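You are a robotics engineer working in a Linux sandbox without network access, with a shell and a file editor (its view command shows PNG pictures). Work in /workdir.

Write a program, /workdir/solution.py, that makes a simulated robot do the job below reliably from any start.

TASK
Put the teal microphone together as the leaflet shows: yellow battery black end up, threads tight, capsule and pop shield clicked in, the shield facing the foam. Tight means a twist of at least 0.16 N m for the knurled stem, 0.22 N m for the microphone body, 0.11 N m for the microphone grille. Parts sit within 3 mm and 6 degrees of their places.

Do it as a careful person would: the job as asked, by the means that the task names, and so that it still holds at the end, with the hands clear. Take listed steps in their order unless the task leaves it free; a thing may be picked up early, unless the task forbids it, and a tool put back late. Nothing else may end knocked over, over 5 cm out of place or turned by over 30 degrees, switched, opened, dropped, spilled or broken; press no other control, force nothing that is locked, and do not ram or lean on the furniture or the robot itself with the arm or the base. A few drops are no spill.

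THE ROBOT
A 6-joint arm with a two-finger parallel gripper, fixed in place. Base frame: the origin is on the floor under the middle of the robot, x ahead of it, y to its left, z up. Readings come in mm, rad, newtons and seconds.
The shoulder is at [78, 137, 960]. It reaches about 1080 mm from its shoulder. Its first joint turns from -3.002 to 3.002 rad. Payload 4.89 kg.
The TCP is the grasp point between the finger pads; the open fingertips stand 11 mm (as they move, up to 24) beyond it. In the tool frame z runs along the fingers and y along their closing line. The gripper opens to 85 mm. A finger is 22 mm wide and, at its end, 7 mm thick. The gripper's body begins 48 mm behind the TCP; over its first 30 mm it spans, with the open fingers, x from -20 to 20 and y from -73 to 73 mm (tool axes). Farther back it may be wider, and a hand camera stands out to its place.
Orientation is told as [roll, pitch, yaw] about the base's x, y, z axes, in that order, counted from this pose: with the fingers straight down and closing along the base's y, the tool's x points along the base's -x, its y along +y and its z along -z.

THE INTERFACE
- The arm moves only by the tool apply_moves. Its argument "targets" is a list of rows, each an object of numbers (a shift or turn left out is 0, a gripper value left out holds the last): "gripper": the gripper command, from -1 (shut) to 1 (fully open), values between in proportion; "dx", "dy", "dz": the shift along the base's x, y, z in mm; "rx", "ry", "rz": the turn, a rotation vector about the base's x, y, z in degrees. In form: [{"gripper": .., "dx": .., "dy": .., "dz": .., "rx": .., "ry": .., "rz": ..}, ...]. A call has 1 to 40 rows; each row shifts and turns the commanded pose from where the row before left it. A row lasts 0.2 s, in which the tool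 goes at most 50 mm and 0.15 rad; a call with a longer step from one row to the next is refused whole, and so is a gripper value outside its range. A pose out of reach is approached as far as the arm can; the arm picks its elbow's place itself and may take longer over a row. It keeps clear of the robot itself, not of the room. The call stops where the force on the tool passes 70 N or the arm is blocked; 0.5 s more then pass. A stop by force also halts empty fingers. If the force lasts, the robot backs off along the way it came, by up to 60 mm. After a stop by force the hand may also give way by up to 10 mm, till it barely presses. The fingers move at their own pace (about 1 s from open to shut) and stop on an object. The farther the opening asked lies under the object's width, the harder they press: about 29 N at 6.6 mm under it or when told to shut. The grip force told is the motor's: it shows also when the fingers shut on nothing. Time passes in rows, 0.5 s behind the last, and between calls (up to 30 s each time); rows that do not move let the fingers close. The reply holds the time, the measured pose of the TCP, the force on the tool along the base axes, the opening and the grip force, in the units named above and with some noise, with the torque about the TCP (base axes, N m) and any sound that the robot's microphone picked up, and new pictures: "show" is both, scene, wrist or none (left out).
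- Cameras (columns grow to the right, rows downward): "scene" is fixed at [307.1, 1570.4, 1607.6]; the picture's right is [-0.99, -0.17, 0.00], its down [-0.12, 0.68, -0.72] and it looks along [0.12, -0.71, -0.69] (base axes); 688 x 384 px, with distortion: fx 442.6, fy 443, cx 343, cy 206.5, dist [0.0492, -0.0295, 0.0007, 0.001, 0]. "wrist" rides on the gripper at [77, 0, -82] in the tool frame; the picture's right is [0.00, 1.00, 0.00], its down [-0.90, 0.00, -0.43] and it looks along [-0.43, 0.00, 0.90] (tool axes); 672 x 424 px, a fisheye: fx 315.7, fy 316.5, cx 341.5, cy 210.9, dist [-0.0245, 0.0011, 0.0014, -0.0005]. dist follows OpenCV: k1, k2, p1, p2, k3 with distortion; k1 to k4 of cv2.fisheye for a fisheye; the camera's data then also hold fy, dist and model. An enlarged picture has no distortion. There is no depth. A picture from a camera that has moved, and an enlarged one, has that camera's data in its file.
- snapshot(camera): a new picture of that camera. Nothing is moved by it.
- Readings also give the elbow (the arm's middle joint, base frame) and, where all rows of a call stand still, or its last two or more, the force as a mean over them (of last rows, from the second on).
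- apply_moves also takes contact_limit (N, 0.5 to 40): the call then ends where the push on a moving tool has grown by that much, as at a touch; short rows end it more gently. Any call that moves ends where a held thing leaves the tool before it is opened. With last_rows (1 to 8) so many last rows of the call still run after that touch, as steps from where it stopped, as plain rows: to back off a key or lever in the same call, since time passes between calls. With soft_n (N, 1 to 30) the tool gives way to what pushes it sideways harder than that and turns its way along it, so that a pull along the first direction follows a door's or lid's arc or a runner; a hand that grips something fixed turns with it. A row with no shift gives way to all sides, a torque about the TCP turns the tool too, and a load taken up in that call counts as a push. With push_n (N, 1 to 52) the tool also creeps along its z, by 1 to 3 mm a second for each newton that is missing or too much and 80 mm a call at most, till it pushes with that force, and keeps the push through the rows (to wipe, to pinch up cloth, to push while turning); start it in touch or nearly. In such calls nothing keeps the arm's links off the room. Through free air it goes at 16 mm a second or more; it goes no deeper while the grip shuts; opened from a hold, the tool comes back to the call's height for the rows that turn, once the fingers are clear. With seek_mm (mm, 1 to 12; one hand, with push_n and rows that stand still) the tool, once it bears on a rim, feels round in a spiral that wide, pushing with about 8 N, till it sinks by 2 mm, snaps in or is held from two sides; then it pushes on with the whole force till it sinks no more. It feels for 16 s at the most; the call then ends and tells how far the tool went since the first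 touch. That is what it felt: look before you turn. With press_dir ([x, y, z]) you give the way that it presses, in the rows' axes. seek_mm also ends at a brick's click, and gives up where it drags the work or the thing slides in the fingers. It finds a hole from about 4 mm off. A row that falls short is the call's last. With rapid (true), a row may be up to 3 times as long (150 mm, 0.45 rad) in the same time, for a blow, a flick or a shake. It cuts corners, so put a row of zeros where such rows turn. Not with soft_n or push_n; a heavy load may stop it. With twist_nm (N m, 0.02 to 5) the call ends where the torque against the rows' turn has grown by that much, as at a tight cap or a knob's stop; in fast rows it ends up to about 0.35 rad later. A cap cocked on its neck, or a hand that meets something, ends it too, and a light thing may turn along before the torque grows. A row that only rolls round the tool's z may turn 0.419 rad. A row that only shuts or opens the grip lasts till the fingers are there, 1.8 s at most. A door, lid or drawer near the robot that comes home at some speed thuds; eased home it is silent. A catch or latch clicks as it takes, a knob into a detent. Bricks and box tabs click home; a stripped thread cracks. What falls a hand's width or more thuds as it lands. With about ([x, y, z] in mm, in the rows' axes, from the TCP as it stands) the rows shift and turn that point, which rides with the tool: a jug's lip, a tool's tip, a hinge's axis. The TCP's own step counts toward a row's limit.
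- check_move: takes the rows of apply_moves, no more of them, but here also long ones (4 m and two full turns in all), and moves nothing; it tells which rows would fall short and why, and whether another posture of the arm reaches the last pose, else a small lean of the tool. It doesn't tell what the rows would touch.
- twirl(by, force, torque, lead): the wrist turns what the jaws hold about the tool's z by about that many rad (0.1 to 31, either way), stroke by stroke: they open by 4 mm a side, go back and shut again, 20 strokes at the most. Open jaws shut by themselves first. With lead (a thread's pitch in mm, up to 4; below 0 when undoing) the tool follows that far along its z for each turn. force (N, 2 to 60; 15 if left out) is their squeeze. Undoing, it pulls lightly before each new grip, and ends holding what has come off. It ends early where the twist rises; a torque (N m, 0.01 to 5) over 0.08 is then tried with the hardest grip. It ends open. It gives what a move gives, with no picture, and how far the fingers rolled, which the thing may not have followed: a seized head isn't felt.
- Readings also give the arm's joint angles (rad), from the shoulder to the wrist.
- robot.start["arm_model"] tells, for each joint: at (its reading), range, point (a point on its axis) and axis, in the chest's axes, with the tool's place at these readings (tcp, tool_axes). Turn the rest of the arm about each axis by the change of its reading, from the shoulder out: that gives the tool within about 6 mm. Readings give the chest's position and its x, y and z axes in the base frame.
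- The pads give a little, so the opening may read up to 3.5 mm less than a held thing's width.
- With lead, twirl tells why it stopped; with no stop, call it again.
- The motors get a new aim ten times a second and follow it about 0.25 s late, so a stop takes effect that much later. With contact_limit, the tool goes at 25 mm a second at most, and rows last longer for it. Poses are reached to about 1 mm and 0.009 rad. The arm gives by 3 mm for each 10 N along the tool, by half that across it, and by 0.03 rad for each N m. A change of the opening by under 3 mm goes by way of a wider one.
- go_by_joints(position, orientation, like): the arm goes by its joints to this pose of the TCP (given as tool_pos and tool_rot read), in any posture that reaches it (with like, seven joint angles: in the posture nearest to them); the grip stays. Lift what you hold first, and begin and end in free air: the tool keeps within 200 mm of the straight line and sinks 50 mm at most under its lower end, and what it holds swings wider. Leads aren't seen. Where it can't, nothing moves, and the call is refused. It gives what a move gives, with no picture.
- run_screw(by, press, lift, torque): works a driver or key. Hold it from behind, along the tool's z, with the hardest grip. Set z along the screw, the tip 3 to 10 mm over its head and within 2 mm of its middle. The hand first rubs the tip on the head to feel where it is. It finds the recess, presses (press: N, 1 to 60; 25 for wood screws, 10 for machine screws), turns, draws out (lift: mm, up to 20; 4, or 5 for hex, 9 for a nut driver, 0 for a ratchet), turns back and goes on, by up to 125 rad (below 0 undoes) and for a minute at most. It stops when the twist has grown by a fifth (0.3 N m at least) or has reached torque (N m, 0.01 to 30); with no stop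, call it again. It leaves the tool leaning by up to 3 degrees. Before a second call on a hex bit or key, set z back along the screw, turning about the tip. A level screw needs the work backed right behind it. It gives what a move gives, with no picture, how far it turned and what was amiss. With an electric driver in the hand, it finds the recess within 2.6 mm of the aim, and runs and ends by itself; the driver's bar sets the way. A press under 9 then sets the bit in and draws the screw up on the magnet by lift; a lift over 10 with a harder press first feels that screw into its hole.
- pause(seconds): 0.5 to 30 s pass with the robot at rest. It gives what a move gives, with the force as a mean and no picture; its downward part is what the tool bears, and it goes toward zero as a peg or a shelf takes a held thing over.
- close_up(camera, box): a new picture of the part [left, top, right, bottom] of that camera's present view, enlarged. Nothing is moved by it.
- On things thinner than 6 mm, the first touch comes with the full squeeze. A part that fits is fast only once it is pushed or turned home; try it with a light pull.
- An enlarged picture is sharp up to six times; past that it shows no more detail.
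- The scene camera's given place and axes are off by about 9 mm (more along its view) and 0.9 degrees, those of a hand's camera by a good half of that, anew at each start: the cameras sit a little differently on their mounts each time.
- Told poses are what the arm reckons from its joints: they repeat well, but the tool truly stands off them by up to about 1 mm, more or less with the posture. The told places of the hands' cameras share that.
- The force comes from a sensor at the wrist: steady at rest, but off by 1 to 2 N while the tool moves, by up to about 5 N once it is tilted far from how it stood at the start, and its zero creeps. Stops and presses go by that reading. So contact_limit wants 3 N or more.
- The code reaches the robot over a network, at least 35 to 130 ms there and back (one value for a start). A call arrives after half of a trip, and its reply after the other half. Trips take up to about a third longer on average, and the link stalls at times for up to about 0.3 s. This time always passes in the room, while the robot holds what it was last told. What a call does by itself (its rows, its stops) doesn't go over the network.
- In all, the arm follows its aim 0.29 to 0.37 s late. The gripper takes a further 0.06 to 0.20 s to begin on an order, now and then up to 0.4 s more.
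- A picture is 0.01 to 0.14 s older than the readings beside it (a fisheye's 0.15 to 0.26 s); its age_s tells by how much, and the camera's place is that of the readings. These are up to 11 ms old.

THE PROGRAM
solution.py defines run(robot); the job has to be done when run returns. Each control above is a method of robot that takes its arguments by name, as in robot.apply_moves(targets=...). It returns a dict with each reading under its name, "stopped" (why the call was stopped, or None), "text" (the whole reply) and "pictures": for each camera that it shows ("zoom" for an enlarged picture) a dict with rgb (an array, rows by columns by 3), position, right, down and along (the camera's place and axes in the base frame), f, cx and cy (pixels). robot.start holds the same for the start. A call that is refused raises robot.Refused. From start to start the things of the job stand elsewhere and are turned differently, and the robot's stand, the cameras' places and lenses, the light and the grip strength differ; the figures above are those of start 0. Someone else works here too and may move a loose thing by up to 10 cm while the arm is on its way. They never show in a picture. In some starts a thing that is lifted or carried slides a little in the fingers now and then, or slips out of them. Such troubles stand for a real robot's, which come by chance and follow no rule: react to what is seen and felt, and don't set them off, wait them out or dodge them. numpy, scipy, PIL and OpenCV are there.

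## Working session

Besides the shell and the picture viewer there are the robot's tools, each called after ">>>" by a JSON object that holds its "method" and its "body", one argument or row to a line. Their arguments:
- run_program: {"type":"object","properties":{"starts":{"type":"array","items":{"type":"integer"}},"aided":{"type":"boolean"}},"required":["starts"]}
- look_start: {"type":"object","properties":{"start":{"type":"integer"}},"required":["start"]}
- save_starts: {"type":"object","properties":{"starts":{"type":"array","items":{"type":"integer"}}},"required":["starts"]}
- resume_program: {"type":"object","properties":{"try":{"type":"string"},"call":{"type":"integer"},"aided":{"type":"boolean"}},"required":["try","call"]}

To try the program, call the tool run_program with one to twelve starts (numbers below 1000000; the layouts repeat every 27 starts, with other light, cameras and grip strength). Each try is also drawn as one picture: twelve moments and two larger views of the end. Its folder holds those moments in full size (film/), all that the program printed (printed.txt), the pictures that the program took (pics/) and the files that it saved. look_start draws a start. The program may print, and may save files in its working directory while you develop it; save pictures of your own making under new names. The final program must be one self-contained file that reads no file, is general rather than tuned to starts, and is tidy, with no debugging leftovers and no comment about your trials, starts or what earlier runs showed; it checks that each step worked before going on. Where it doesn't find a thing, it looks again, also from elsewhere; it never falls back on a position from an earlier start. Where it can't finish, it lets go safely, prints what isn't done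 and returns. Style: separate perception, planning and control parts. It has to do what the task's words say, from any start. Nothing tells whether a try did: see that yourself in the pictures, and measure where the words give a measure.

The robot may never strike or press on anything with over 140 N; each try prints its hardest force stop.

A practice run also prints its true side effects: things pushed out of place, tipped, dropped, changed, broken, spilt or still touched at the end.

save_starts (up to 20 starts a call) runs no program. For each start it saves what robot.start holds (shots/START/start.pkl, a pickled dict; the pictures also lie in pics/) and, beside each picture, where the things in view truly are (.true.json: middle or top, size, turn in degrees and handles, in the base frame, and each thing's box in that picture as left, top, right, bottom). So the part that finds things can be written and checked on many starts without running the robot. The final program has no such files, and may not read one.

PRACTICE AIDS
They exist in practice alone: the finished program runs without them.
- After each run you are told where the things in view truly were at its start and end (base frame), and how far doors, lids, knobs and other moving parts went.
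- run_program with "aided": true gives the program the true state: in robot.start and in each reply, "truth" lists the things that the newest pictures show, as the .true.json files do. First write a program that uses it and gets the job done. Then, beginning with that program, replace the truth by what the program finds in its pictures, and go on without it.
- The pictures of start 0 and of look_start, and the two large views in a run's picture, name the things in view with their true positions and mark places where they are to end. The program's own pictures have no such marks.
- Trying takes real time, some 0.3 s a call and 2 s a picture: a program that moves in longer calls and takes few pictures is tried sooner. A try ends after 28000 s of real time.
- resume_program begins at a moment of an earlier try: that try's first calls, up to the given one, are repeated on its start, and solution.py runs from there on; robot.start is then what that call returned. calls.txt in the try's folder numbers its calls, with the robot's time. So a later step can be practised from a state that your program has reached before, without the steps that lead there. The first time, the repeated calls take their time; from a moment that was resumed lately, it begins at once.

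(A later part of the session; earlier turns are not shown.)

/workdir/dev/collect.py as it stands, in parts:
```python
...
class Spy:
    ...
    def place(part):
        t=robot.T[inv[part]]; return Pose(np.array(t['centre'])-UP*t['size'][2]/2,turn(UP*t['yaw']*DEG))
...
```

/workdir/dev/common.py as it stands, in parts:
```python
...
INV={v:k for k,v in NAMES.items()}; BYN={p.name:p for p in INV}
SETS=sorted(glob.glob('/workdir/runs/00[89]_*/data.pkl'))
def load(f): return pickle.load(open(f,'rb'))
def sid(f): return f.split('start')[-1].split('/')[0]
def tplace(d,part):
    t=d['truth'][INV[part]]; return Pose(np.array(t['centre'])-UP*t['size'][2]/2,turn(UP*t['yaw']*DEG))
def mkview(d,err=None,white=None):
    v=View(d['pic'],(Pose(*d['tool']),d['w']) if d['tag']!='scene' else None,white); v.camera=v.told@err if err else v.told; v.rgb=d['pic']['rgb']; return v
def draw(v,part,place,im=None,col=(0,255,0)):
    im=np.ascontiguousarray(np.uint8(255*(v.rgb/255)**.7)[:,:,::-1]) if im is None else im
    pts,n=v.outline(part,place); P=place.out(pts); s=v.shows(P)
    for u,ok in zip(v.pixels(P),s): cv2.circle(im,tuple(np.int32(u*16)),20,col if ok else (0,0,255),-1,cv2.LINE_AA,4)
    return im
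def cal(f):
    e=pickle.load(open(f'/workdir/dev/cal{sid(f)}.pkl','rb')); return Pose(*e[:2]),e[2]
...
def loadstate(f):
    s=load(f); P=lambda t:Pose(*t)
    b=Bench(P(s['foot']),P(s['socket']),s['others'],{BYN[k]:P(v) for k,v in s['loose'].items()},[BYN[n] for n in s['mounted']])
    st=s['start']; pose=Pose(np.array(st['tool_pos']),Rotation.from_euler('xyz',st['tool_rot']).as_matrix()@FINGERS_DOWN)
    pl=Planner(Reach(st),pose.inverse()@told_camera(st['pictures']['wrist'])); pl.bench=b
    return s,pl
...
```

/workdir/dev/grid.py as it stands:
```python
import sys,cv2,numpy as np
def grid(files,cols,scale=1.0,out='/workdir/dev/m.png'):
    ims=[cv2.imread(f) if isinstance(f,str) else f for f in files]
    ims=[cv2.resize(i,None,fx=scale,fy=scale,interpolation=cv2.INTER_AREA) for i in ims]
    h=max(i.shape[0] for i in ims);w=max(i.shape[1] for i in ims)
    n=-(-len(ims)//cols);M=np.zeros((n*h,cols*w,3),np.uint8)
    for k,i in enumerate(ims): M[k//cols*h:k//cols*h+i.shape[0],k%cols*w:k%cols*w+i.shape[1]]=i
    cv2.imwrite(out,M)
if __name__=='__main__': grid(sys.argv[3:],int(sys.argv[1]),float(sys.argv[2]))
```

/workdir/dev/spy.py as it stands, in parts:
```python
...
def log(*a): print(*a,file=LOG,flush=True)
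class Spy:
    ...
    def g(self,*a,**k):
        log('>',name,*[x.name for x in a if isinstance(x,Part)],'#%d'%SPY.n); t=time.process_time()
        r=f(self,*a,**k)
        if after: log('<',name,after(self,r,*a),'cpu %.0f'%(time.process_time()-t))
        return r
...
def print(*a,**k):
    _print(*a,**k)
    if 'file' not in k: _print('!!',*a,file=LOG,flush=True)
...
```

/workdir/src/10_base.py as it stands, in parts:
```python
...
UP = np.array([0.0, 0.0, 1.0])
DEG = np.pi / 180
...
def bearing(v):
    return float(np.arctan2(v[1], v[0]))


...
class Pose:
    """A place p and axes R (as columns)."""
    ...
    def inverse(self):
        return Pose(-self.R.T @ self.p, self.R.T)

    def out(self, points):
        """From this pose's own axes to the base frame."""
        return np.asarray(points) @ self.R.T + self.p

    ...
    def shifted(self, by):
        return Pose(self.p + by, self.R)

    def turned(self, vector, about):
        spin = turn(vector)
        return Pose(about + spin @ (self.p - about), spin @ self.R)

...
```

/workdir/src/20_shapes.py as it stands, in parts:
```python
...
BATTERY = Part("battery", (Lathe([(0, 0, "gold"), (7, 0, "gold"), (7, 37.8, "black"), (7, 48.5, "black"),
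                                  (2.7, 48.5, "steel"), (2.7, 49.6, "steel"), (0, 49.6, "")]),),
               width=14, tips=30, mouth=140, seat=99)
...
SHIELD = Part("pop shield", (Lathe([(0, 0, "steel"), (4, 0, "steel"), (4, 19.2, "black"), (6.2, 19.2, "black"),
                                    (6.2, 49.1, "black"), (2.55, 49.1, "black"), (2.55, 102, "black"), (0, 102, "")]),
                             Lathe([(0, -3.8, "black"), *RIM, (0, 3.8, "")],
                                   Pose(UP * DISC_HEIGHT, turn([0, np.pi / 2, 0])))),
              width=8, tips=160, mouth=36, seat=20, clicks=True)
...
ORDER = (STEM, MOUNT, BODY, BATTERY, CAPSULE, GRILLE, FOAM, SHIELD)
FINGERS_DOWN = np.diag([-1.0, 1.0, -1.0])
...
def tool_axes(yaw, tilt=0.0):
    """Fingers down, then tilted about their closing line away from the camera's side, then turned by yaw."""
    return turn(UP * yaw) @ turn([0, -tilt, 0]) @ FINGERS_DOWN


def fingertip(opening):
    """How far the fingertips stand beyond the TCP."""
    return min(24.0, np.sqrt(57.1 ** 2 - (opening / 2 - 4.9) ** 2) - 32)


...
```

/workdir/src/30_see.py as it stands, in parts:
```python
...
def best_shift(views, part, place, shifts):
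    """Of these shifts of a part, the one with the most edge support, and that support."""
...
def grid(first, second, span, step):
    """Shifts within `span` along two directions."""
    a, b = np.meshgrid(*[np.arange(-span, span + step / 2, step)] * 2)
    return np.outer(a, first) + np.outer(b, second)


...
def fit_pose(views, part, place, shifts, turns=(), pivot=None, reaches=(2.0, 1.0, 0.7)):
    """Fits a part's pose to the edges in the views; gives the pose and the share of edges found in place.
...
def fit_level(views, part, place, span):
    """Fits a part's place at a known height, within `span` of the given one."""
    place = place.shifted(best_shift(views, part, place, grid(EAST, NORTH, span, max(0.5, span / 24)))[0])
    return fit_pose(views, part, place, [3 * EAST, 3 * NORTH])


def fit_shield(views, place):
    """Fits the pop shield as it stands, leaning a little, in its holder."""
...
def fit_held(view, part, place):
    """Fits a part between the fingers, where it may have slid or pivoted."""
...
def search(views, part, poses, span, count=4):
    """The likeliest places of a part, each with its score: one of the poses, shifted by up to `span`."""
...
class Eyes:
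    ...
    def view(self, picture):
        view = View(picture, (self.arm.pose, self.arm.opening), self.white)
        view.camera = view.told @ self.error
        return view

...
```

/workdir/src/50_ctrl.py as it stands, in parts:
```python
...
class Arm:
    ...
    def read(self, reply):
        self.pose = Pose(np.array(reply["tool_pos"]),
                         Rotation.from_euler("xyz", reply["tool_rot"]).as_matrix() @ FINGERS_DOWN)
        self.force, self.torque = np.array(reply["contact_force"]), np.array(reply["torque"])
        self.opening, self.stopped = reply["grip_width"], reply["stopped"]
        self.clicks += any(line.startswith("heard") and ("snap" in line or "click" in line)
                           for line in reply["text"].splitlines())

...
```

View /workdir/dev/m.png

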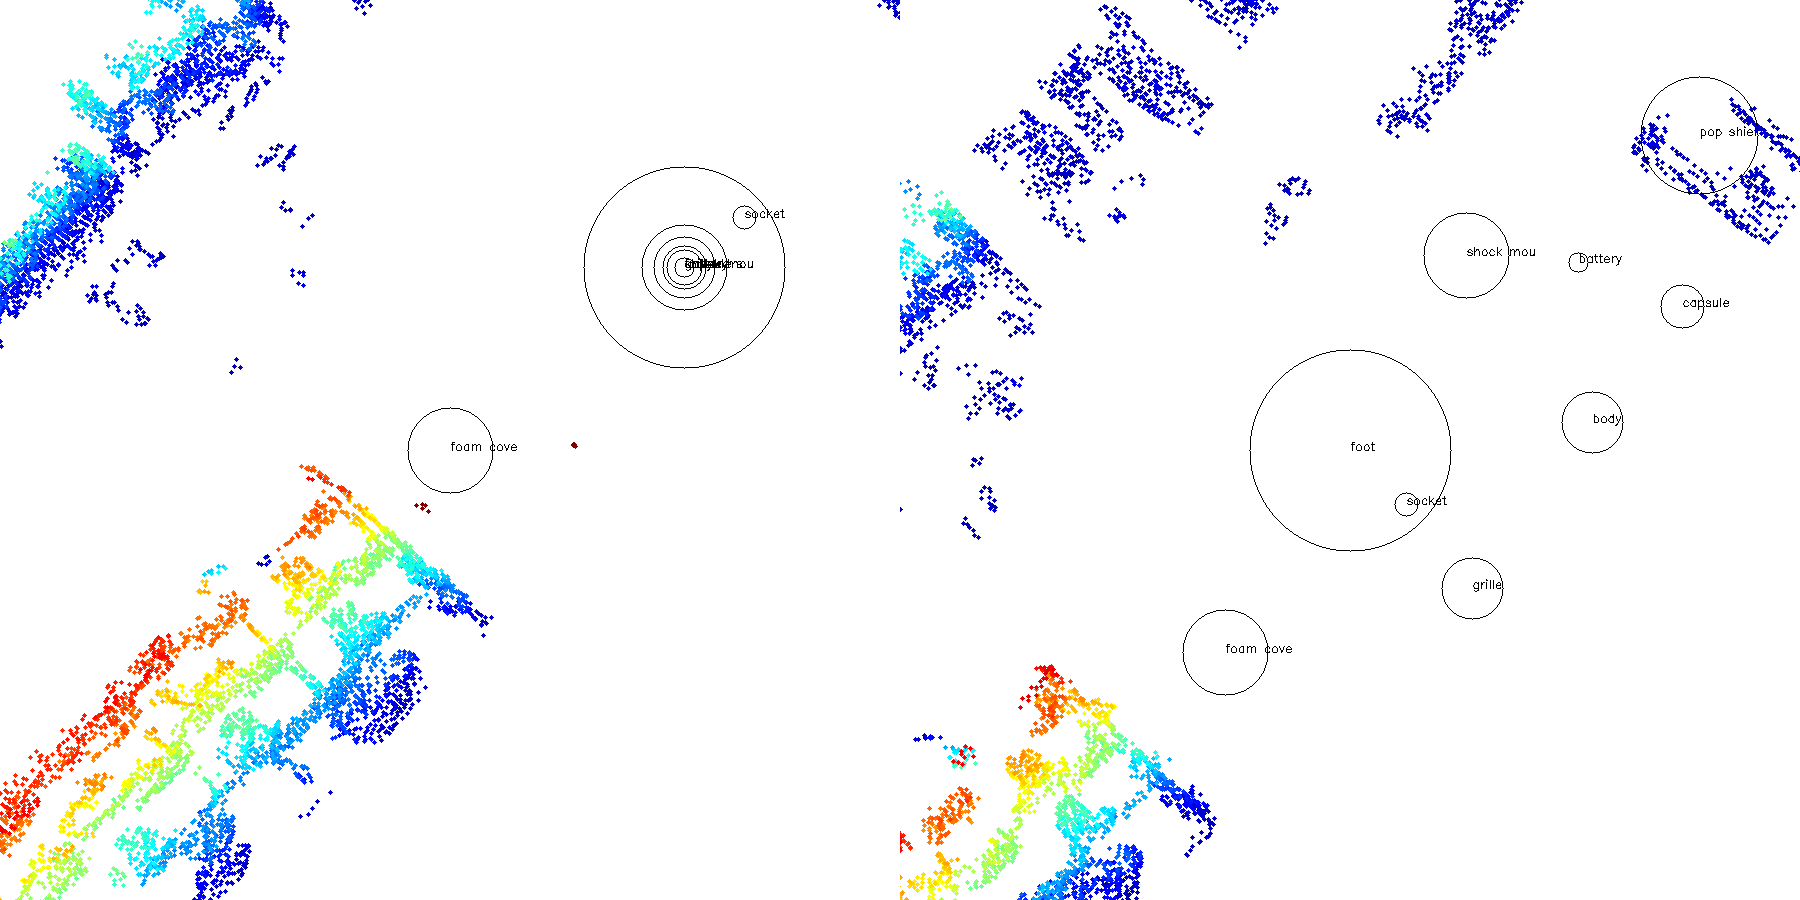

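```bash
cd /workdir; for s in 0 1 2 4; do echo == $s; grep -h -B1 '< measure_held' runs/012_start$s/log.txt | grep -v '^--' | paste - - | sed -E "s/ cpu.*//; s/< measure_held \('\[[^]]*\]//; s/'held', array//; s/ +/ /g; s/ev 0...//; s/[()',]//g"; grep 'foot .*err\|others' runs/012_start$s/log.txt | head -2 | cut -c1-110; done; cat > dev/t_b2.py <<'EOF'
exec(open('/workdir/dev/common.py').read())
from scipy.sparse.csgraph import connected_components
for f in sorted(glob.glob('/workdir/runs/012_*/state_stem.pkl')):
    s,pl=loadstate(f); b=pl.bench; P=b.others; P=P[np.hypot(*(P-b.foot.p)[:,:2].T)<450]
    t=cKDTree(P); n,l=connected_components(t.sparse_distance_matrix(t,20),directed=False)
    print(sid(f),[(int((l==k).sum()),int(P[l==k][:,2].min()-760),int(P[l==k][:,2].max()-760)) for k in range(n) if P[l==k][:,2].max()>760+45])
EOF
OMP_NUM_THREADS=1 python3 dev/t_b2.py
```

```text
== 0
 ? knurled stem share 0.84 colour 0.67 	 lean 0.3 err [-1. -0.3 0.2] tilt 0 [ 7.6 0.4 38.4]
 ? shock mount share 0.92 colour 0.80 	 lean 0.0 err [-0.7 -0.1 -0.4] tilt 0 [ 0.5 0.4 24.1]
 ? body share 0.69 colour 0.84 	 lean 0.2 err [-0. 1. -0.7] tilt 0 [26.1 0.3 57.5]
 ? battery share 0.91 colour 0.86 	 lean 0.2 err [ 0.1 0.7 -0.5] tilt 1 [11.  -0.4 55.8]
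 ? capsule share 0.95 colour 0.99 	 lean 0.1 err [-0.1 0.1 -0.1] tilt 0 [ 6.7 0.4 38.9]
 ? grille share 0.84 colour 0.59 	 lean 0.2 err [-0.7 -0. 1.1] tilt 0 [15.1 0.5 35. ]
   foot [481.4 603.8 759.7] lean 0.0 err [-0.6 -0.2 -0.3] tilt 0
 others 17567 cam [ 2.2 -0.   2.7] [-0.41 -0.13 -0.23] cpu 75
== 1
 ? knurled stem share 0.95 colour 0.61 	 lean 0.1 err [0.6 0. 0.3] tilt 0 [-0.5 0.5 37.8]
 ? shock mount share 0.92 colour 0.80 	 lean 0.3 err [ 0.4 -1.1 0.6] tilt 0 [ 0.  0.5 24.2]
 ? body share 0.90 colour 0.63 	 lean 0.1 err [-0.2 -0.8 0.2] tilt 0 [-0.1 0.5 60.2]
 ? battery share 0.87 colour 0.71 	 lean 0.1 err [ 0.6 -1.3 0.6] tilt 1 [23.8 -0.4 50. ]
 ? capsule share 0.91 colour 0.85 	 lean 0.2 err [-0.1 -0.6 1.2] tilt 0 [ 0.2 0.9 37.2]
 ? grille share 0.95 colour 0.83 	 lean 0.1 err [0.6 0.2 1.4] tilt 0 [ 1.7 0.7 37. ]
 ? grille share 0.96 colour 0.78 	 lean 0.4 err [ 0.5 -0.2 1.1] tilt 0 [ 1.6 0.7 37. ]
 ? foam cover share 0.77 colour 1.00 	 lean 0.1 err [ 0.7 0.5 -0.1] tilt 0 [18.6 0.7 41.5]
 ? pop shield share 0.87 colour 0.91 	 lean 0.4 err [ 0.6 -0.7 0.8] tilt 0 [ 88.5 0.9 165.7]
   foot [458.5 612.2 760.8] lean 0.0 err [ 0.5 -0.8  0.8] tilt 0
 others 15481 cam [ 3.8  6.4 -1.9] [-0.32 -0.52  0.  ] cpu 76
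== 2
 ? knurled stem share 0.88 colour 0.61 	 lean 0.2 err [-0. -0.1 -0.8] tilt 0 [-1.2 -0.  37.9]
 ? shock mount share 0.92 colour 0.78 	 lean 0.1 err [-0. -0.2 -0.4] tilt 0 [-0.8 0.3 24.1]
 ? body share 0.86 colour 0.79 	 lean 0.1 err [-0. 0.3 -1.6] tilt 0 [12.3 0.1 62.1]
 ? battery share 0.91 colour 0.96 	 lean 0.1 err [ 0.3 1.3 -2.1] tilt 1 [-1.1 0.3 55.5]
 ? battery share 1.00 colour 0.86 	 lean 2.6 err [-0.4 0.2 -1.2] tilt 1 [ 1.6 -0.1 54.5]
 ? battery share 0.92 colour 0.96 	 lean 0.3 err [ 1.2 1.6 -3.5] tilt 3 [-0.7 -0.5 56.8]
 ? battery share 0.97 colour 0.85 	 lean 0.2 err [-0.6 -0.1 -1.9] tilt 3 [ 1.3 -0.2 54.8]
 ? battery share 0.95 colour 0.95 	 lean 0.3 err [ 1.2 1.7 -4. ] tilt 3 [-0.4 -0.5 56.8]
 ? battery share 0.98 colour 0.81 	 lean 0.4 err [-0.5 -0.2 -1.6] tilt 3 [ 1.5 -0.2 54.9]
 ? battery share 1.00 colour 0.96 	 lean 3.0 err [ 0.3 1.5 -1.7] tilt 4 [-0.6 0.1 55. ]
 ? battery share 0.99 colour 0.96 	 lean 0.2 err [-0.8 0.4 -0.8] tilt 0 [ 0.3 0.4 54.2]
 ? capsule share 0.87 colour 1.00 	 lean 0.3 err [-0.7 0. -0.7] tilt 0 [ 1.2 0.3 36.7]
 ? grille share 0.91 colour 0.85 	 lean 0.2 err [-0.1 0.4 -0. ] tilt 0 [ 0.5 0.  36.3]
 ? foam cover share 0.93 colour 0.97 	 lean 0.3 err [-0.9 0.2 -1.6] tilt 1 [-0.5 0.3 43.1]
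 ? pop shield share 0.87 colour 0.82 	 lean 0.3 err [-0.3 0.4 -1.2] tilt 0 [ 88.2 -0.1 167.4]
   foot [399.2 684.  759.6] lean 0.0 err [-0.8  0.  -0.4] tilt 0
 others 19682 cam [ 0.7 -3.2 -0.8] [ 0.71 -0.27  0.01] cpu 79
== 4
 ? knurled stem share 0.83 colour 0.60 	 lean 0.2 err [ 0.2 0.4 -0.4] tilt 0 [ 6.8 -0.5 39. ]
 ? shock mount share 0.88 colour 0.80 	 lean 0.3 err [-0.2 -0.1 0. ] tilt 0 [-0.2 -0.1 23.8]
 ? body share 0.89 colour 0.71 	 lean 0.2 err [ 0.1 -0.4 -0.5] tilt 0 [-0.  0.1 61. ]
 ? battery share 0.85 colour 0.93 	 lean 0.1 err [ 0.2 0.3 -0.4] tilt 1 [12.2 0.2 54.6]
 ? capsule share 0.87 colour 0.97 	 lean 0.2 err [ 0.5 -0.2 -0.4] tilt 0 [ 6.8 -0.1 39.1]
 ? grille share 0.80 colour 0.68 	 lean 0.3 err [0.4 0.4 0.2] tilt 0 [ 7.  -0.2 38. ]
 ? foam cover share 0.71 colour 0.95 	 lean 0.5 err [-0.3 0.5 -0.6] tilt 1 [ 9.2 -0.2 44. ]
 ? pop shield share 0.82 colour 0.97 	 lean 0.6 err [-0.1 0.8 -1.4] tilt 1 [ 89.  -0.3 171.4]
   foot [628.5 677.3 759.8] lean 0.0 err [-0.5  0.3 -0.2] tilt 0
 others 16308 cam [ 0.5 -0.8  8.4] [-0.17  0.03 -0.13] cpu 66
0 [(2516, 13, 264), (8, 96, 112), (5, 308, 309), (4, 298, 308), (2452, 13, 147), (2, 339, 340), (302, 13, 46), (660, 13, 49)]
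1 [(1973, 10, 268), (50, 28, 50), (11, 123, 144), (8, 85, 96), (2179, 10, 137), (2, 130, 134)]
11 [(2441, 12, 273), (27, 87, 137), (9, 266, 268), (2245, 12, 146), (6, 134, 142), (15, 150, 186), (638, 12, 50), (20, 40, 54)]
2 [(1862, 11, 263), (88, 35, 128), (2233, 11, 138)]
4 [(1443, 10, 252), (2, 203, 208), (6, 249, 260), (105, 10, 71), (2480, 10, 140), (5, 143, 148), (494, 10, 188), (3, 210, 215), (44, 219, 244), (17, 14, 66)]
```

```bash
cd /workdir/dev; cat t_held.py; OMP_NUM_THREADS=1 python3 t_held.py 2>&1 | cut -c1-170 | head -70
```

```text
from common import *
for f in SETS[int(sys.argv[1])::2]:
    D,st=load(f); err,fp=cal(f); w=mkview(D[3]).white; o=[]
    for part in ORDER:
        n=[d for d in D if d['tag']=='near '+part.name][-1]; g=[d for d in D if d['tag']=='grip '+part.name][-1]; h=[d for d in D if d['tag']=='held '+part.name][-1]
        P=tplace(n,part); P=fit_shield([mkview(n,err,w)],P)[0] if part is SHIELD else fit_level([mkview(n,err,w)],part,Pose(np.r_[P.p[:2],fp[2]]),3)[0]
        if part is SHIELD: P=P.shifted(tplace(n,part).out(part.middle)-P.out(part.middle))
        tool=Pose(*h['tool']); guess=tool@Pose(*g['tool']).inverse()@P; t=time.time(); p,sh=fit_held(mkview(h,err,w),part,guess); c=np.array(h['truth'][INV[part]]['centre'])
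        fl=tool_axes(bearing(tool.R[:,1])-np.pi/2)
        o.append('%s %s %.1f/%d %.2f%s'%(part.name[-4:],(fl.T@(p.out(part.middle)-c)).round(1),p.lean/DEG,h['truth'][INV[part]]['tilt'],sh,' slid%.0f'%np.linalg.norm(guess.out(part.middle)-c) if np.linalg.norm(guess.out(part.middle)-c)>2 else ''))
    print(sid(f),'\n   '+'\n   '.join(' | '.join(o[i:i+4]) for i in (0,4)),round(time.time()-t,1))
Traceback (most recent call last):
  File "/workdir/dev/t_held.py", line 2, in <module>
    for f in SETS[int(sys.argv[1])::2]:
                      ~~~~~~~~^^^
IndexError: list index out of range
```

```bash
cd /workdir/dev; cat > mk_held.py <<'EOF'
from common import *
import re
C=[]
for f in SETS:
    D,st=load(f); err,fp=cal(f); w=mkview(D[3]).white
    for part in ORDER:
        n=[d for d in D if d['tag']=='near '+part.name][-1]; g=[d for d in D if d['tag']=='grip '+part.name][-1]; h=[d for d in D if d['tag']=='held '+part.name][-1]
        P=tplace(n,part); P=fit_shield([mkview(n,err,w)],P)[0] if part is SHIELD else fit_level([mkview(n,err,w)],part,Pose(np.r_[P.p[:2],fp[2]]),3)[0]
        if part is SHIELD: P=P.shifted(tplace(n,part).out(part.middle)-P.out(part.middle))
        G=Pose(*h['tool'])@Pose(*g['tool']).inverse()@P
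        C.append(dict(h,err=(err.p,err.R),white=w,part=part.name,guess=(G.p,G.R),id='a'+sid(f),dz=fp[2]-760))
for r in sorted(glob.glob('/workdir/runs/01[2]_*')):
    L=open(r+'/log.txt').read().splitlines(); last=None
    for i,l in enumerate(L):
        if l.startswith('> confirm') and 'socket' not in l: last=(BYN[l[10:l.index(' #')]],int(l.split('#')[1])+1); G0=None
        if l.startswith('< confirm [') and last and G0 is None and 'err' in l: G0=np.array(re.search(r'\[([^]]*)\]',l).group(1).split(),float)
        if l.startswith('> measure_held') and last and last[0] is not SHIELD:
            h=load(r+'/p%03d.pkl'%(int(l.split('#')[1])+1)); g=load(r+'/p%03d.pkl'%last[1]); part=last[0]
            T=Pose(*g['tool']); P=Pose(G0); a=T.R[:,1]; P=P.shifted(a*((T.p-P.p)@a)); G=Pose(*h['tool'])@T.inverse()@P
            C.append(dict(h,part=part.name,guess=(G.p,G.R),id='b'+r.split('start')[1],dz=G0[2]-760))
pickle.dump(C,open('/workdir/dev/held.pkl','wb')); print(len(C))
EOF
cat > t_held.py <<'EOF'
from common import *
if len(sys.argv)>1: exec(open(sys.argv[1]).read())
E=[]
for h in load('/workdir/dev/held.pkl'):
    if h['id']=='b11': continue
    part=BYN[h['part']]; tool=Pose(*h['tool']); guess=Pose(*h['guess']); t=h['truth'][INV[part]]
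    v=mkview(h,Pose(*h['err']),h['white']); p,sh=fit_held(v,part,guess); c=np.array(t['centre'])+UP*h['dz']
    fl=tool_axes(bearing(tool.R[:,1])-np.pi/2); slid=fl.T@(c-guess.out(part.middle)); e=fl.T@(p.out(part.middle)-c)
    E.append([*e,np.linalg.norm(slid)>2])
    if np.linalg.norm(slid)>2 or abs(e[0])>1.1 or abs(e[2])>1.5 or sh<.7: print(h['id'],part.name[-7:],'tilt%.0f'%(180-tool.lean/DEG),'slid',slid.round(1),'err',e.round(1),'lean %.1f/%d %.2f'%(p.lean/DEG,t['tilt'],sh))
E=np.array(E)
for k in (0,1): print(k,(E[:,3]==k).sum(),E[E[:,3]==k,:3].mean(0).round(2),E[E[:,3]==k,:3].std(0).round(2))
EOF
OMP_NUM_THREADS=1 python3 mk_held.py && OMP_NUM_THREADS=1 python3 t_held.py
```

```text
105
a1 k mount tilt0 slid [ 0.2  2.6 -0.2] err [ 0.1 -1.   0.3] lean 0.0/0 0.92
a1 capsule tilt15 slid [ 1.  -1.8  0.5] err [-1.6 -0.1 -0.2] lean 0.0/0 0.96
a1 grille tilt0 slid [-0.4  2.5  0. ] err [ 0.6 -1.2 -0.2] lean 0.0/0 0.96
a1 m cover tilt15 slid [-1.3  0.4 -0.2] err [1.4 0.2 0.3] lean 0.0/0 0.91
a11 capsule tilt15 slid [ 0.2 -0.4  4.4] err [-0.9  0.2 -0.3] lean 0.0/0 0.99
a11 m cover tilt15 slid [-2.9 -0.6  0.2] err [-1.2  0.3  0.4] lean 0.4/0 0.80
a11  shield tilt30 slid [-0.5 -0.3  5. ] err [-1.1  0.2  1.1] lean 2.4/2 0.90
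a0 k mount tilt0 slid [ 1.1 -0.8  4.7] err [-0.6  0.7  0.1] lean 0.0/0 0.94
a0  shield tilt20 slid [-0.   0.4  0.3] err [-1.2  0.4  0.7] lean 2.3/2 0.69
a13 ed stem tilt0 slid [-0.5  2.5  0.2] err [-0.5 -0.7  0.8] lean 0.4/1 0.88
a4 capsule tilt0 slid [-0.  -0.9  3. ] err [-0.   0.4 -0.2] lean 0.0/0 0.94
a6 capsule tilt0 slid [ 0.4 -2.2  0.5] err [-0.1  1.3 -0.4] lean 0.1/0 0.95
b0 body tilt30 slid [ 0.7 -0.3  0.1] err [-0.7  0.6  0.3] lean 0.1/0 0.68
b0 grille tilt30 slid [ 1.  -0.   0.4] err [ 0.8  0.6 -1.6] lean 0.2/0 0.87
b2 battery tilt0 slid [ 0.4 -0.2  0. ] err [-1.5  0.2  2.2] lean 1.9/1 0.96
0 89 [-0.19  0.11  0.2 ] [0.54 0.52 0.59]
1 10 [-0.53  0.02  0.14] [0.64 0.75 0.47]
```

```bash
cd /workdir/dev; cat > /tmp/v1.py <<'EOF'
SX,SP,SNAP=float(os.environ['SX']),float(os.environ['SP']),float(os.environ['SNAP'])
def fit_held(view, part, place):
    tool, opening = view.hand
    x, y, z = tool.R.T
    pad, ahead = tool.p + z * (fingertip(opening) - 12), np.cross(y, UP)
    shifts, tries = [SX * ahead, 0.4 * y, 3 * UP], []
    for pitch in (0, -0.06, 0.06, -0.14, 0.14):
        pitched = place.turned(pitch * y, pad)
        shift, support = best_shift([view], part, pitched, np.outer(np.arange(-16, 8, 0.7), UP))
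        tries.append((support - 0.2 * abs(pitch), pitched.shifted(shift)))
    fits = [fit_pose([view], part, guess, shifts, [SP * y, 0.008 * ahead], pad, (3, 2, 1, 0.7, 0.5))
            for guess in (place, max(tries, key=lambda item: item[0])[1])]
    fitted, share = max(fits, key=lambda fit: fit[1])
    if part is not SHIELD and fitted.axis @ place.axis > np.cos(SNAP * DEG):
        return fit_pose([view], part, place.shifted(UP*(fitted.out(part.middle) - place.out(part.middle))), shifts)
    return fitted, share
EOF
(SX=0.1 SP=0.02 SNAP=1.5 OMP_NUM_THREADS=1 python3 t_held.py /tmp/v1.py > o0.txt &  SX=0.04 SP=0.02 SNAP=0 OMP_NUM_THREADS=1 python3 t_held.py /tmp/v1.py > o1.txt; wait); cat o0.txt; echo; cat o1.txt
```

```text
a1 k mount tilt0 slid [ 0.2  2.6 -0.2] err [-0.1 -1.1  0.5] lean 0.0/0 0.91
a1 capsule tilt15 slid [ 1.  -1.8  0.5] err [-1.   1.1 -1. ] lean 0.0/0 0.60
a1 grille tilt0 slid [-0.4  2.5  0. ] err [ 0.5 -1.3  0. ] lean 0.0/0 0.97
a1 m cover tilt15 slid [-1.3  0.4 -0.2] err [1.3 0.2 0.3] lean 0.0/0 0.92
a1  shield tilt20 slid [-0.6  0.5 -0.5] err [0.5 0.1 1.5] lean 2.5/2 0.76
a11 capsule tilt15 slid [ 0.2 -0.4  4.4] err [-0.4  0.2 -0.7] lean 0.0/0 0.94
a11 m cover tilt15 slid [-2.9 -0.6  0.2] err [1.7 0.5 0. ] lean 8.8/0 0.67
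a11  shield tilt30 slid [-0.5 -0.3  5. ] err [-0.4  0.2  0.8] lean 2.0/2 0.89
a0 k mount tilt0 slid [ 1.1 -0.8  4.7] err [-0.8  0.7  0.3] lean 0.0/0 0.95
a13 ed stem tilt0 slid [-0.5  2.5  0.2] err [ 0.5 -2.1 -0.6] lean 0.4/1 0.46
a4 capsule tilt0 slid [-0.  -0.9  3. ] err [ 0.   0.4 -0.3] lean 0.0/0 0.94
a6 capsule tilt0 slid [ 0.4 -2.2  0.5] err [-0.3  1.3 -0.2] lean 0.1/0 0.99
a6  shield tilt20 slid [ 0.3 -0.5  0.3] err [0.3 0.1 2.2] lean 1.0/2 0.79
a9  shield tilt20 slid [ 0.3 -1.1  0.2] err [ 1.3 -0.1 -2.1] lean 1.3/2 0.77
b0 body tilt30 slid [ 0.7 -0.3  0.1] err [-0.7  0.5  0.3] lean 0.1/0 0.68
b2 battery tilt3 slid [-0.2 -0.3 -0.4] err [1.1 0.5 0.7] lean 0.4/3 0.92
b4 m cover tilt15 slid [ 0.  -0.7  0.3] err [-0.   0.5  0.3] lean 0.5/1 0.70
0 89 [-0.05  0.11  0.11] [0.54 0.52 0.58]
1 10 [-0.03 -0.01 -0.11] [0.75 1.06 0.54]

a1 k mount tilt0 slid [ 0.2  2.6 -0.2] err [-0.2 -1.1  0.6] lean 0.3/0 0.93
a1 capsule tilt15 slid [ 1.  -1.8  0.5] err [-1.1 -0.1 -0.8] lean 0.6/0 0.99
a1 grille tilt0 slid [-0.4  2.5  0. ] err [ 0.4 -1.3  0.1] lean 0.6/0 0.97
a1 m cover tilt15 slid [-1.3  0.4 -0.2] err [1.3 0.2 0.3] lean 0.4/0 0.92
a11 capsule tilt15 slid [ 0.2 -0.4  4.4] err [-0.4  0.2 -1. ] lean 0.9/0 0.93
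a11 m cover tilt15 slid [-2.9 -0.6  0.2] err [1.7 0.5 0. ] lean 8.8/0 0.65
a11  shield tilt30 slid [-0.5 -0.3  5. ] err [-0.4  0.2  0.8] lean 2.0/2 0.89
a0 k mount tilt0 slid [ 1.1 -0.8  4.7] err [-1.   0.7  0.7] lean 0.1/0 0.95
a13 ed stem tilt0 slid [-0.5  2.5  0.2] err [ 0.5 -0.9 -0. ] lean 1.5/1 0.81
a4 capsule tilt0 slid [-0.  -0.9  3. ] err [ 0.   0.4 -0.3] lean 0.1/0 0.95
a6 capsule tilt0 slid [ 0.4 -2.2  0.5] err [-0.3  1.3 -0.1] lean 0.0/0 0.98
a6  shield tilt20 slid [ 0.3 -0.5  0.3] err [0.3 0.1 2.2] lean 1.1/2 0.77
a9  shield tilt20 slid [ 0.3 -1.1  0.2] err [ 1.3 -0.1 -2.1] lean 1.3/2 0.77
b0 body tilt30 slid [ 0.7 -0.3  0.1] err [-0.5  0.5  0.5] lean 0.8/0 0.69
b2 battery tilt3 slid [-0.2 -0.3 -0.4] err [1.1 0.4 0.7] lean 0.4/3 0.93
b4 ed stem tilt15 slid [ 1.1 -0.6 -0.2] err [-1.1  0.1  0.8] lean 0.7/0 0.87
0 89 [-0.02  0.11  0.08] [0.55 0.52 0.63]
1 10 [-0.08 -0.    0.01] [0.79 0.79 0.57]
```

```bash
cd /workdir/dev; cat > /tmp/v1.py <<'EOF'
def fit_held(view, part, place):
    """Fits a part between the fingers. It mostly stays or slides straight down; more freedom has to fit better."""
    tool, opening = view.hand
    across = tool.R[:, 1]
    pad, ahead = tool.p + tool.axis * (fingertip(opening) - 12), np.cross(across, UP)
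    fits = []
    for aside, pivots in product((False, True), (True,) if part is SHIELD else (False, True)):
        shifts, tries = grid(ahead * aside, UP, 14, 1), []
        for pitch in (0, -0.06, 0.06, -0.14, 0.14) if pivots else (0,):
            pitched = place.turned(pitch * across, pad)
            shift, support = best_shift([view], part, pitched, np.unique(shifts, axis=0))
            tries.append((support - 0.2 * abs(pitch), pitched.shifted(shift)))
        fitted, share = fit_pose([view], part, max(tries, key=lambda item: item[0])[1],
                                 [ahead * (3 if aside else 0.1), 0.4 * across, 3 * UP],
                                 [0.03 * across, 0.008 * ahead] if pivots else [], pad, (3, 2, 1, 0.7, 0.5))
        fits.append((share - 0.08 * aside - 0.05 * pivots, fitted, share))
    return max(fits, key=lambda fit: fit[0])[1:]
EOF
time OMP_NUM_THREADS=1 python3 t_held.py /tmp/v1.py; cat > t_b2.py <<'EOF'
from common import *
exec(open('/tmp/v1.py').read())
ims=[]
r='/workdir/runs/012_start2'
import re
L=open(r+'/log.txt').read().splitlines(); prev=None
for i,l in enumerate(L):
    if l.startswith('> measure_held') and 230<int(l.split('#')[1])<262:
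        h=load(r+'/p%03d.pkl'%(int(l.split('#')[1])+1)); T=Pose(*h['tool']); v=mkview(h,Pose(*h['err']),h['white'])
        held=prev or Pose(np.array([0.4,0,54.]),FINGERS_DOWN.T)
        p,sh=fit_held(v,BATTERY,T@held); prev=T.inverse()@p; t=h['truth']['yellow battery']
        print(prev.p.round(1),'lean %.1f'%(p.lean/DEG),t['tilt'],(p.out(BATTERY.middle)-t['centre']).round(1),round(sh,2)); ims.append(cv2.resize(draw(v,BATTERY,p),(420,420)))
cv2.imwrite('m.png',np.hstack(ims[:4]))
EOF
OMP_NUM_THREADS=1 python3 t_b2.py
```

```text
a1 ed stem tilt15 slid [-0.8  1.5 -0.6] err [ 0.8 -0.1  6.6] lean 0.1/0 0.65
a1 k mount tilt0 slid [ 0.2  2.6 -0.2] err [ 0.  -1.   0.4] lean 0.0/0 0.93
a1 capsule tilt15 slid [ 1.  -1.8  0.5] err [-1.1 -0.  -0.7] lean 0.0/0 0.99
a1 grille tilt0 slid [-0.4  2.5  0. ] err [ 0.5 -1.3  0.1] lean 0.0/0 0.97
a1 m cover tilt15 slid [-1.3  0.4 -0.2] err [1.3 0.2 0.3] lean 0.0/0 0.92
a1  shield tilt20 slid [-0.6  0.5 -0.5] err [-0.7  0.1  4.1] lean 2.5/2 0.71
a11 capsule tilt15 slid [ 0.2 -0.4  4.4] err [-0.3  0.2 -0.8] lean 0.0/0 0.93
a11 m cover tilt15 slid [-2.9 -0.6  0.2] err [-0.8  0.3  0.4] lean 0.8/0 0.89
a11  shield tilt30 slid [-0.5 -0.3  5. ] err [-0.5  0.2  1.1] lean 2.0/2 0.89
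a0 k mount tilt0 slid [ 1.1 -0.8  4.7] err [-0.9  0.7  0.5] lean 0.0/0 0.94
a13 ed stem tilt0 slid [-0.5  2.5  0.2] err [-0.  -0.8  0.3] lean 0.4/1 0.88
a13  shield tilt20 slid [0.3 0.2 1.2] err [-1.2  0.4  1. ] lean 2.0/2 0.61
a2  shield tilt20 slid [ 0.  -0.5  0.5] err [-11.9   0.7 -12.7] lean 9.7/2 0.49
a4 capsule tilt0 slid [-0.  -0.9  3. ] err [ 0.   0.4 -0.3] lean 0.0/0 0.95
a4  shield tilt20 slid [-0.5  0.   0.8] err [-1.3 -0.1  0.6] lean 1.9/2 0.78
a6 capsule tilt0 slid [ 0.4 -2.2  0.5] err [-0.3  1.3 -0.2] lean 0.1/0 0.98
a6  shield tilt20 slid [ 0.3 -0.5  0.3] err [-2.3  0.   4.1] lean 2.8/2 0.89
a9  shield tilt20 slid [ 0.3 -1.1  0.2] err [-3.4  0.2  4.4] lean 3.0/2 0.85
b0 body tilt30 slid [ 0.7 -0.3  0.1] err [-0.7  0.5  0.2] lean 0.1/0 0.66
b0 grille tilt30 slid [ 1.  -0.   0.4] err [ 0.7  0.5 -1.6] lean 0.2/0 0.87
b4 ed stem tilt15 slid [ 1.1 -0.6 -0.2] err [-1.1  0.2  0.5] lean 0.2/0 0.83
b4 m cover tilt15 slid [ 0.  -0.7  0.3] err [-0.   0.5  0.3] lean 0.5/1 0.68
0 89 [-0.27  0.11  0.15] [1.4  0.52 1.77]
1 10 [-0.35  0.    0.08] [0.46 0.77 0.55]
[ 0.5 -0.3 53.6] lean 1.3 1 [-0.4 -0.2 -0.2] 0.94
[ 0.5 -0.1 53.3] lean 1.0 1 [-0.6  0.1 -0. ] 0.99
[ 0.5 -0.4 53.2] lean 2.8 3 [-0.1 -0.6 -0. ] 0.94
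[ 0.4 -0.2 53.3] lean 3.1 3 [-0.8 -0.6 -0.4] 0.91
[ 0.4 -0.4 53.4] lean 2.8 3 [-0.  -0.2 -0.7] 0.94
[ 0.4 -0.2 53.7] lean 2.8 3 [-0.7 -0.4 -0.3] 0.9
[ 0.4  0.  53.7] lean 3.2 4 [-0.5  0.6 -0.5] 0.99
real	0m24.199s
user	0m24.290s
sys	0m0.448s
```

View /workdir/dev/m.png

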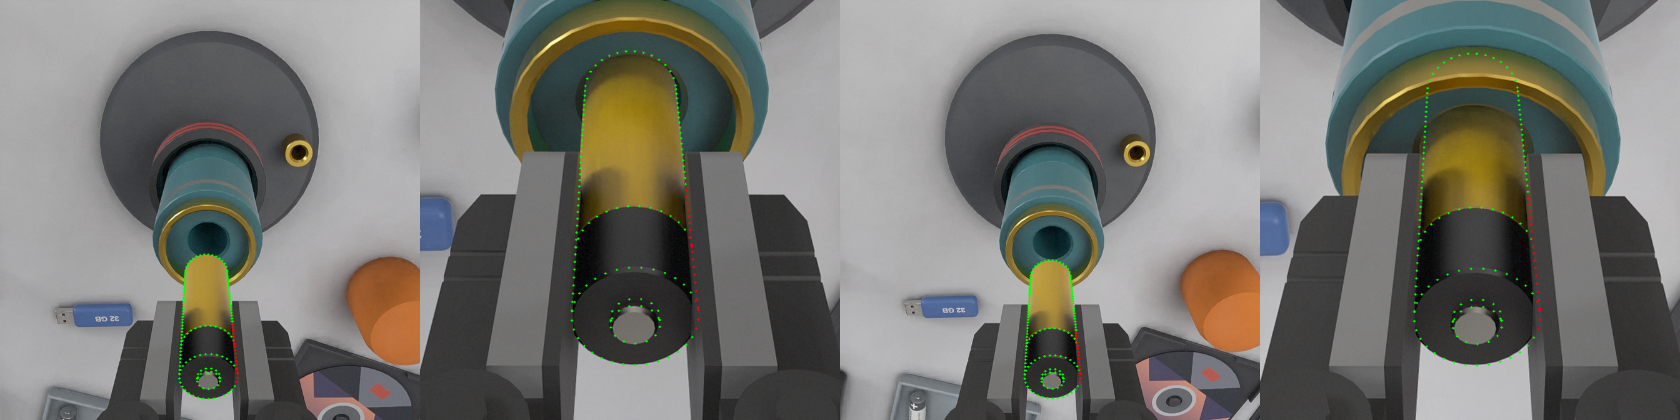

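```bash
cd /workdir/dev; cat > /tmp/v1.py <<'EOF'
def fit_held(view, part, place):
    """Fits a part between the fingers. It mostly stays or slides straight down; more freedom has to fit better."""
    tool, opening = view.hand
    across = tool.R[:, 1]
    pad, ahead = tool.p + tool.axis * (fingertip(opening) - 12), np.cross(across, UP)
    fits = []
    for aside, pivots in [(True, True)] if part is SHIELD else product((False, True), repeat=2):
        shifts, tries = np.unique(grid(ahead * aside, UP, 14, 1), axis=0), []
        for pitch in (0, -0.06, 0.06, -0.14, 0.14) if pivots else (0,):
            pitched = place.turned(pitch * across, pad)
            shift, support = best_shift([view], part, pitched, shifts)
            tries.append((support - 0.2 * abs(pitch), pitched.shifted(shift)))
        for moved, guess in enumerate((place, max(tries, key=lambda item: item[0])[1])):
            fitted, share = fit_pose([view], part, guess, [ahead * (3 if aside else 0.1), 0.4 * across, 3 * UP],
                                     [0.04 * across, 0.008 * ahead] if pivots else [], pad, (3, 2, 1, 0.7, 0.5))
            fits.append((share - 0.08 * aside - 0.04 * pivots - 0.02 * moved, fitted, share))
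    return max(fits, key=lambda fit: fit[0])[1:]
EOF
time OMP_NUM_THREADS=1 python3 t_held.py /tmp/v1.py;  OMP_NUM_THREADS=1 python3 t_b2.py
```

```text
a1 k mount tilt0 slid [ 0.2  2.6 -0.2] err [ 0.  -1.   0.4] lean 0.0/0 0.93
a1 capsule tilt15 slid [ 1.  -1.8  0.5] err [-1.1 -0.1 -0.6] lean 0.0/0 0.99
a1 grille tilt0 slid [-0.4  2.5  0. ] err [ 0.5 -1.3  0.1] lean 0.0/0 0.97
a1 m cover tilt15 slid [-1.3  0.4 -0.2] err [1.3 0.2 0.3] lean 0.0/0 0.92
a11 capsule tilt15 slid [ 0.2 -0.4  4.4] err [-0.3  0.2 -0.8] lean 0.0/0 0.93
a11 m cover tilt15 slid [-2.9 -0.6  0.2] err [-0.8  0.3  0.4] lean 0.7/0 0.89
a11  shield tilt30 slid [-0.5 -0.3  5. ] err [-1.   0.2  1.1] lean 2.4/2 0.91
a0 k mount tilt0 slid [ 1.1 -0.8  4.7] err [-0.9  0.7  0.5] lean 0.0/0 0.94
a13 ed stem tilt0 slid [-0.5  2.5  0.2] err [ 0.5 -0.9 -0.1] lean 0.4/1 0.85
a4 capsule tilt0 slid [-0.  -0.9  3. ] err [ 0.   0.4 -0.3] lean 0.0/0 0.95
a4  shield tilt20 slid [-0.5  0.   0.8] err [-1.3 -0.1  0.6] lean 1.9/2 0.78
a6 capsule tilt0 slid [ 0.4 -2.2  0.5] err [-0.3  1.3 -0.2] lean 0.1/0 0.98
a6  shield tilt20 slid [ 0.3 -0.5  0.3] err [-2.3  0.   4.1] lean 2.8/2 0.88
b0 body tilt30 slid [ 0.7 -0.3  0.1] err [-0.7  0.5  0.2] lean 0.1/0 0.66
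b0 grille tilt30 slid [ 1.  -0.   0.4] err [ 0.7  0.5 -1.6] lean 0.2/0 0.87
b4 ed stem tilt15 slid [ 1.1 -0.6 -0.2] err [-1.1  0.1  0.8] lean 0.8/0 0.87
0 89 [-0.08  0.11  0.09] [0.56 0.52 0.68]
1 10 [-0.33 -0.01  0.04] [0.56 0.78 0.54]
[ 0.4 -0.2 53.6] lean 0.5 1 [-0.2 -0.3 -0.2] 0.92
[ 0.4  0.2 53.3] lean 0.7 1 [-0.5  0.1 -0. ] 0.99
[ 0.3 -0.3 53.3] lean 3.0 3 [ 0.2 -0.8 -0.1] 0.93
[ 2.2 -0.1 53.3] lean 0.8 3 [-1.1 -1.2 -0.5] 0.94
[ 0.3 -0.3 53.5] lean 2.9 3 [ 0.  -0.2 -0.8] 0.94
[ 0.3 -0.1 53.6] lean 2.9 3 [-0.7 -0.4 -0.3] 0.92
[ 0.3  0.1 53.8] lean 3.3 4 [-0.4  0.6 -0.5] 0.99
real	0m29.289s
user	0m29.404s
sys	0m0.326s
```

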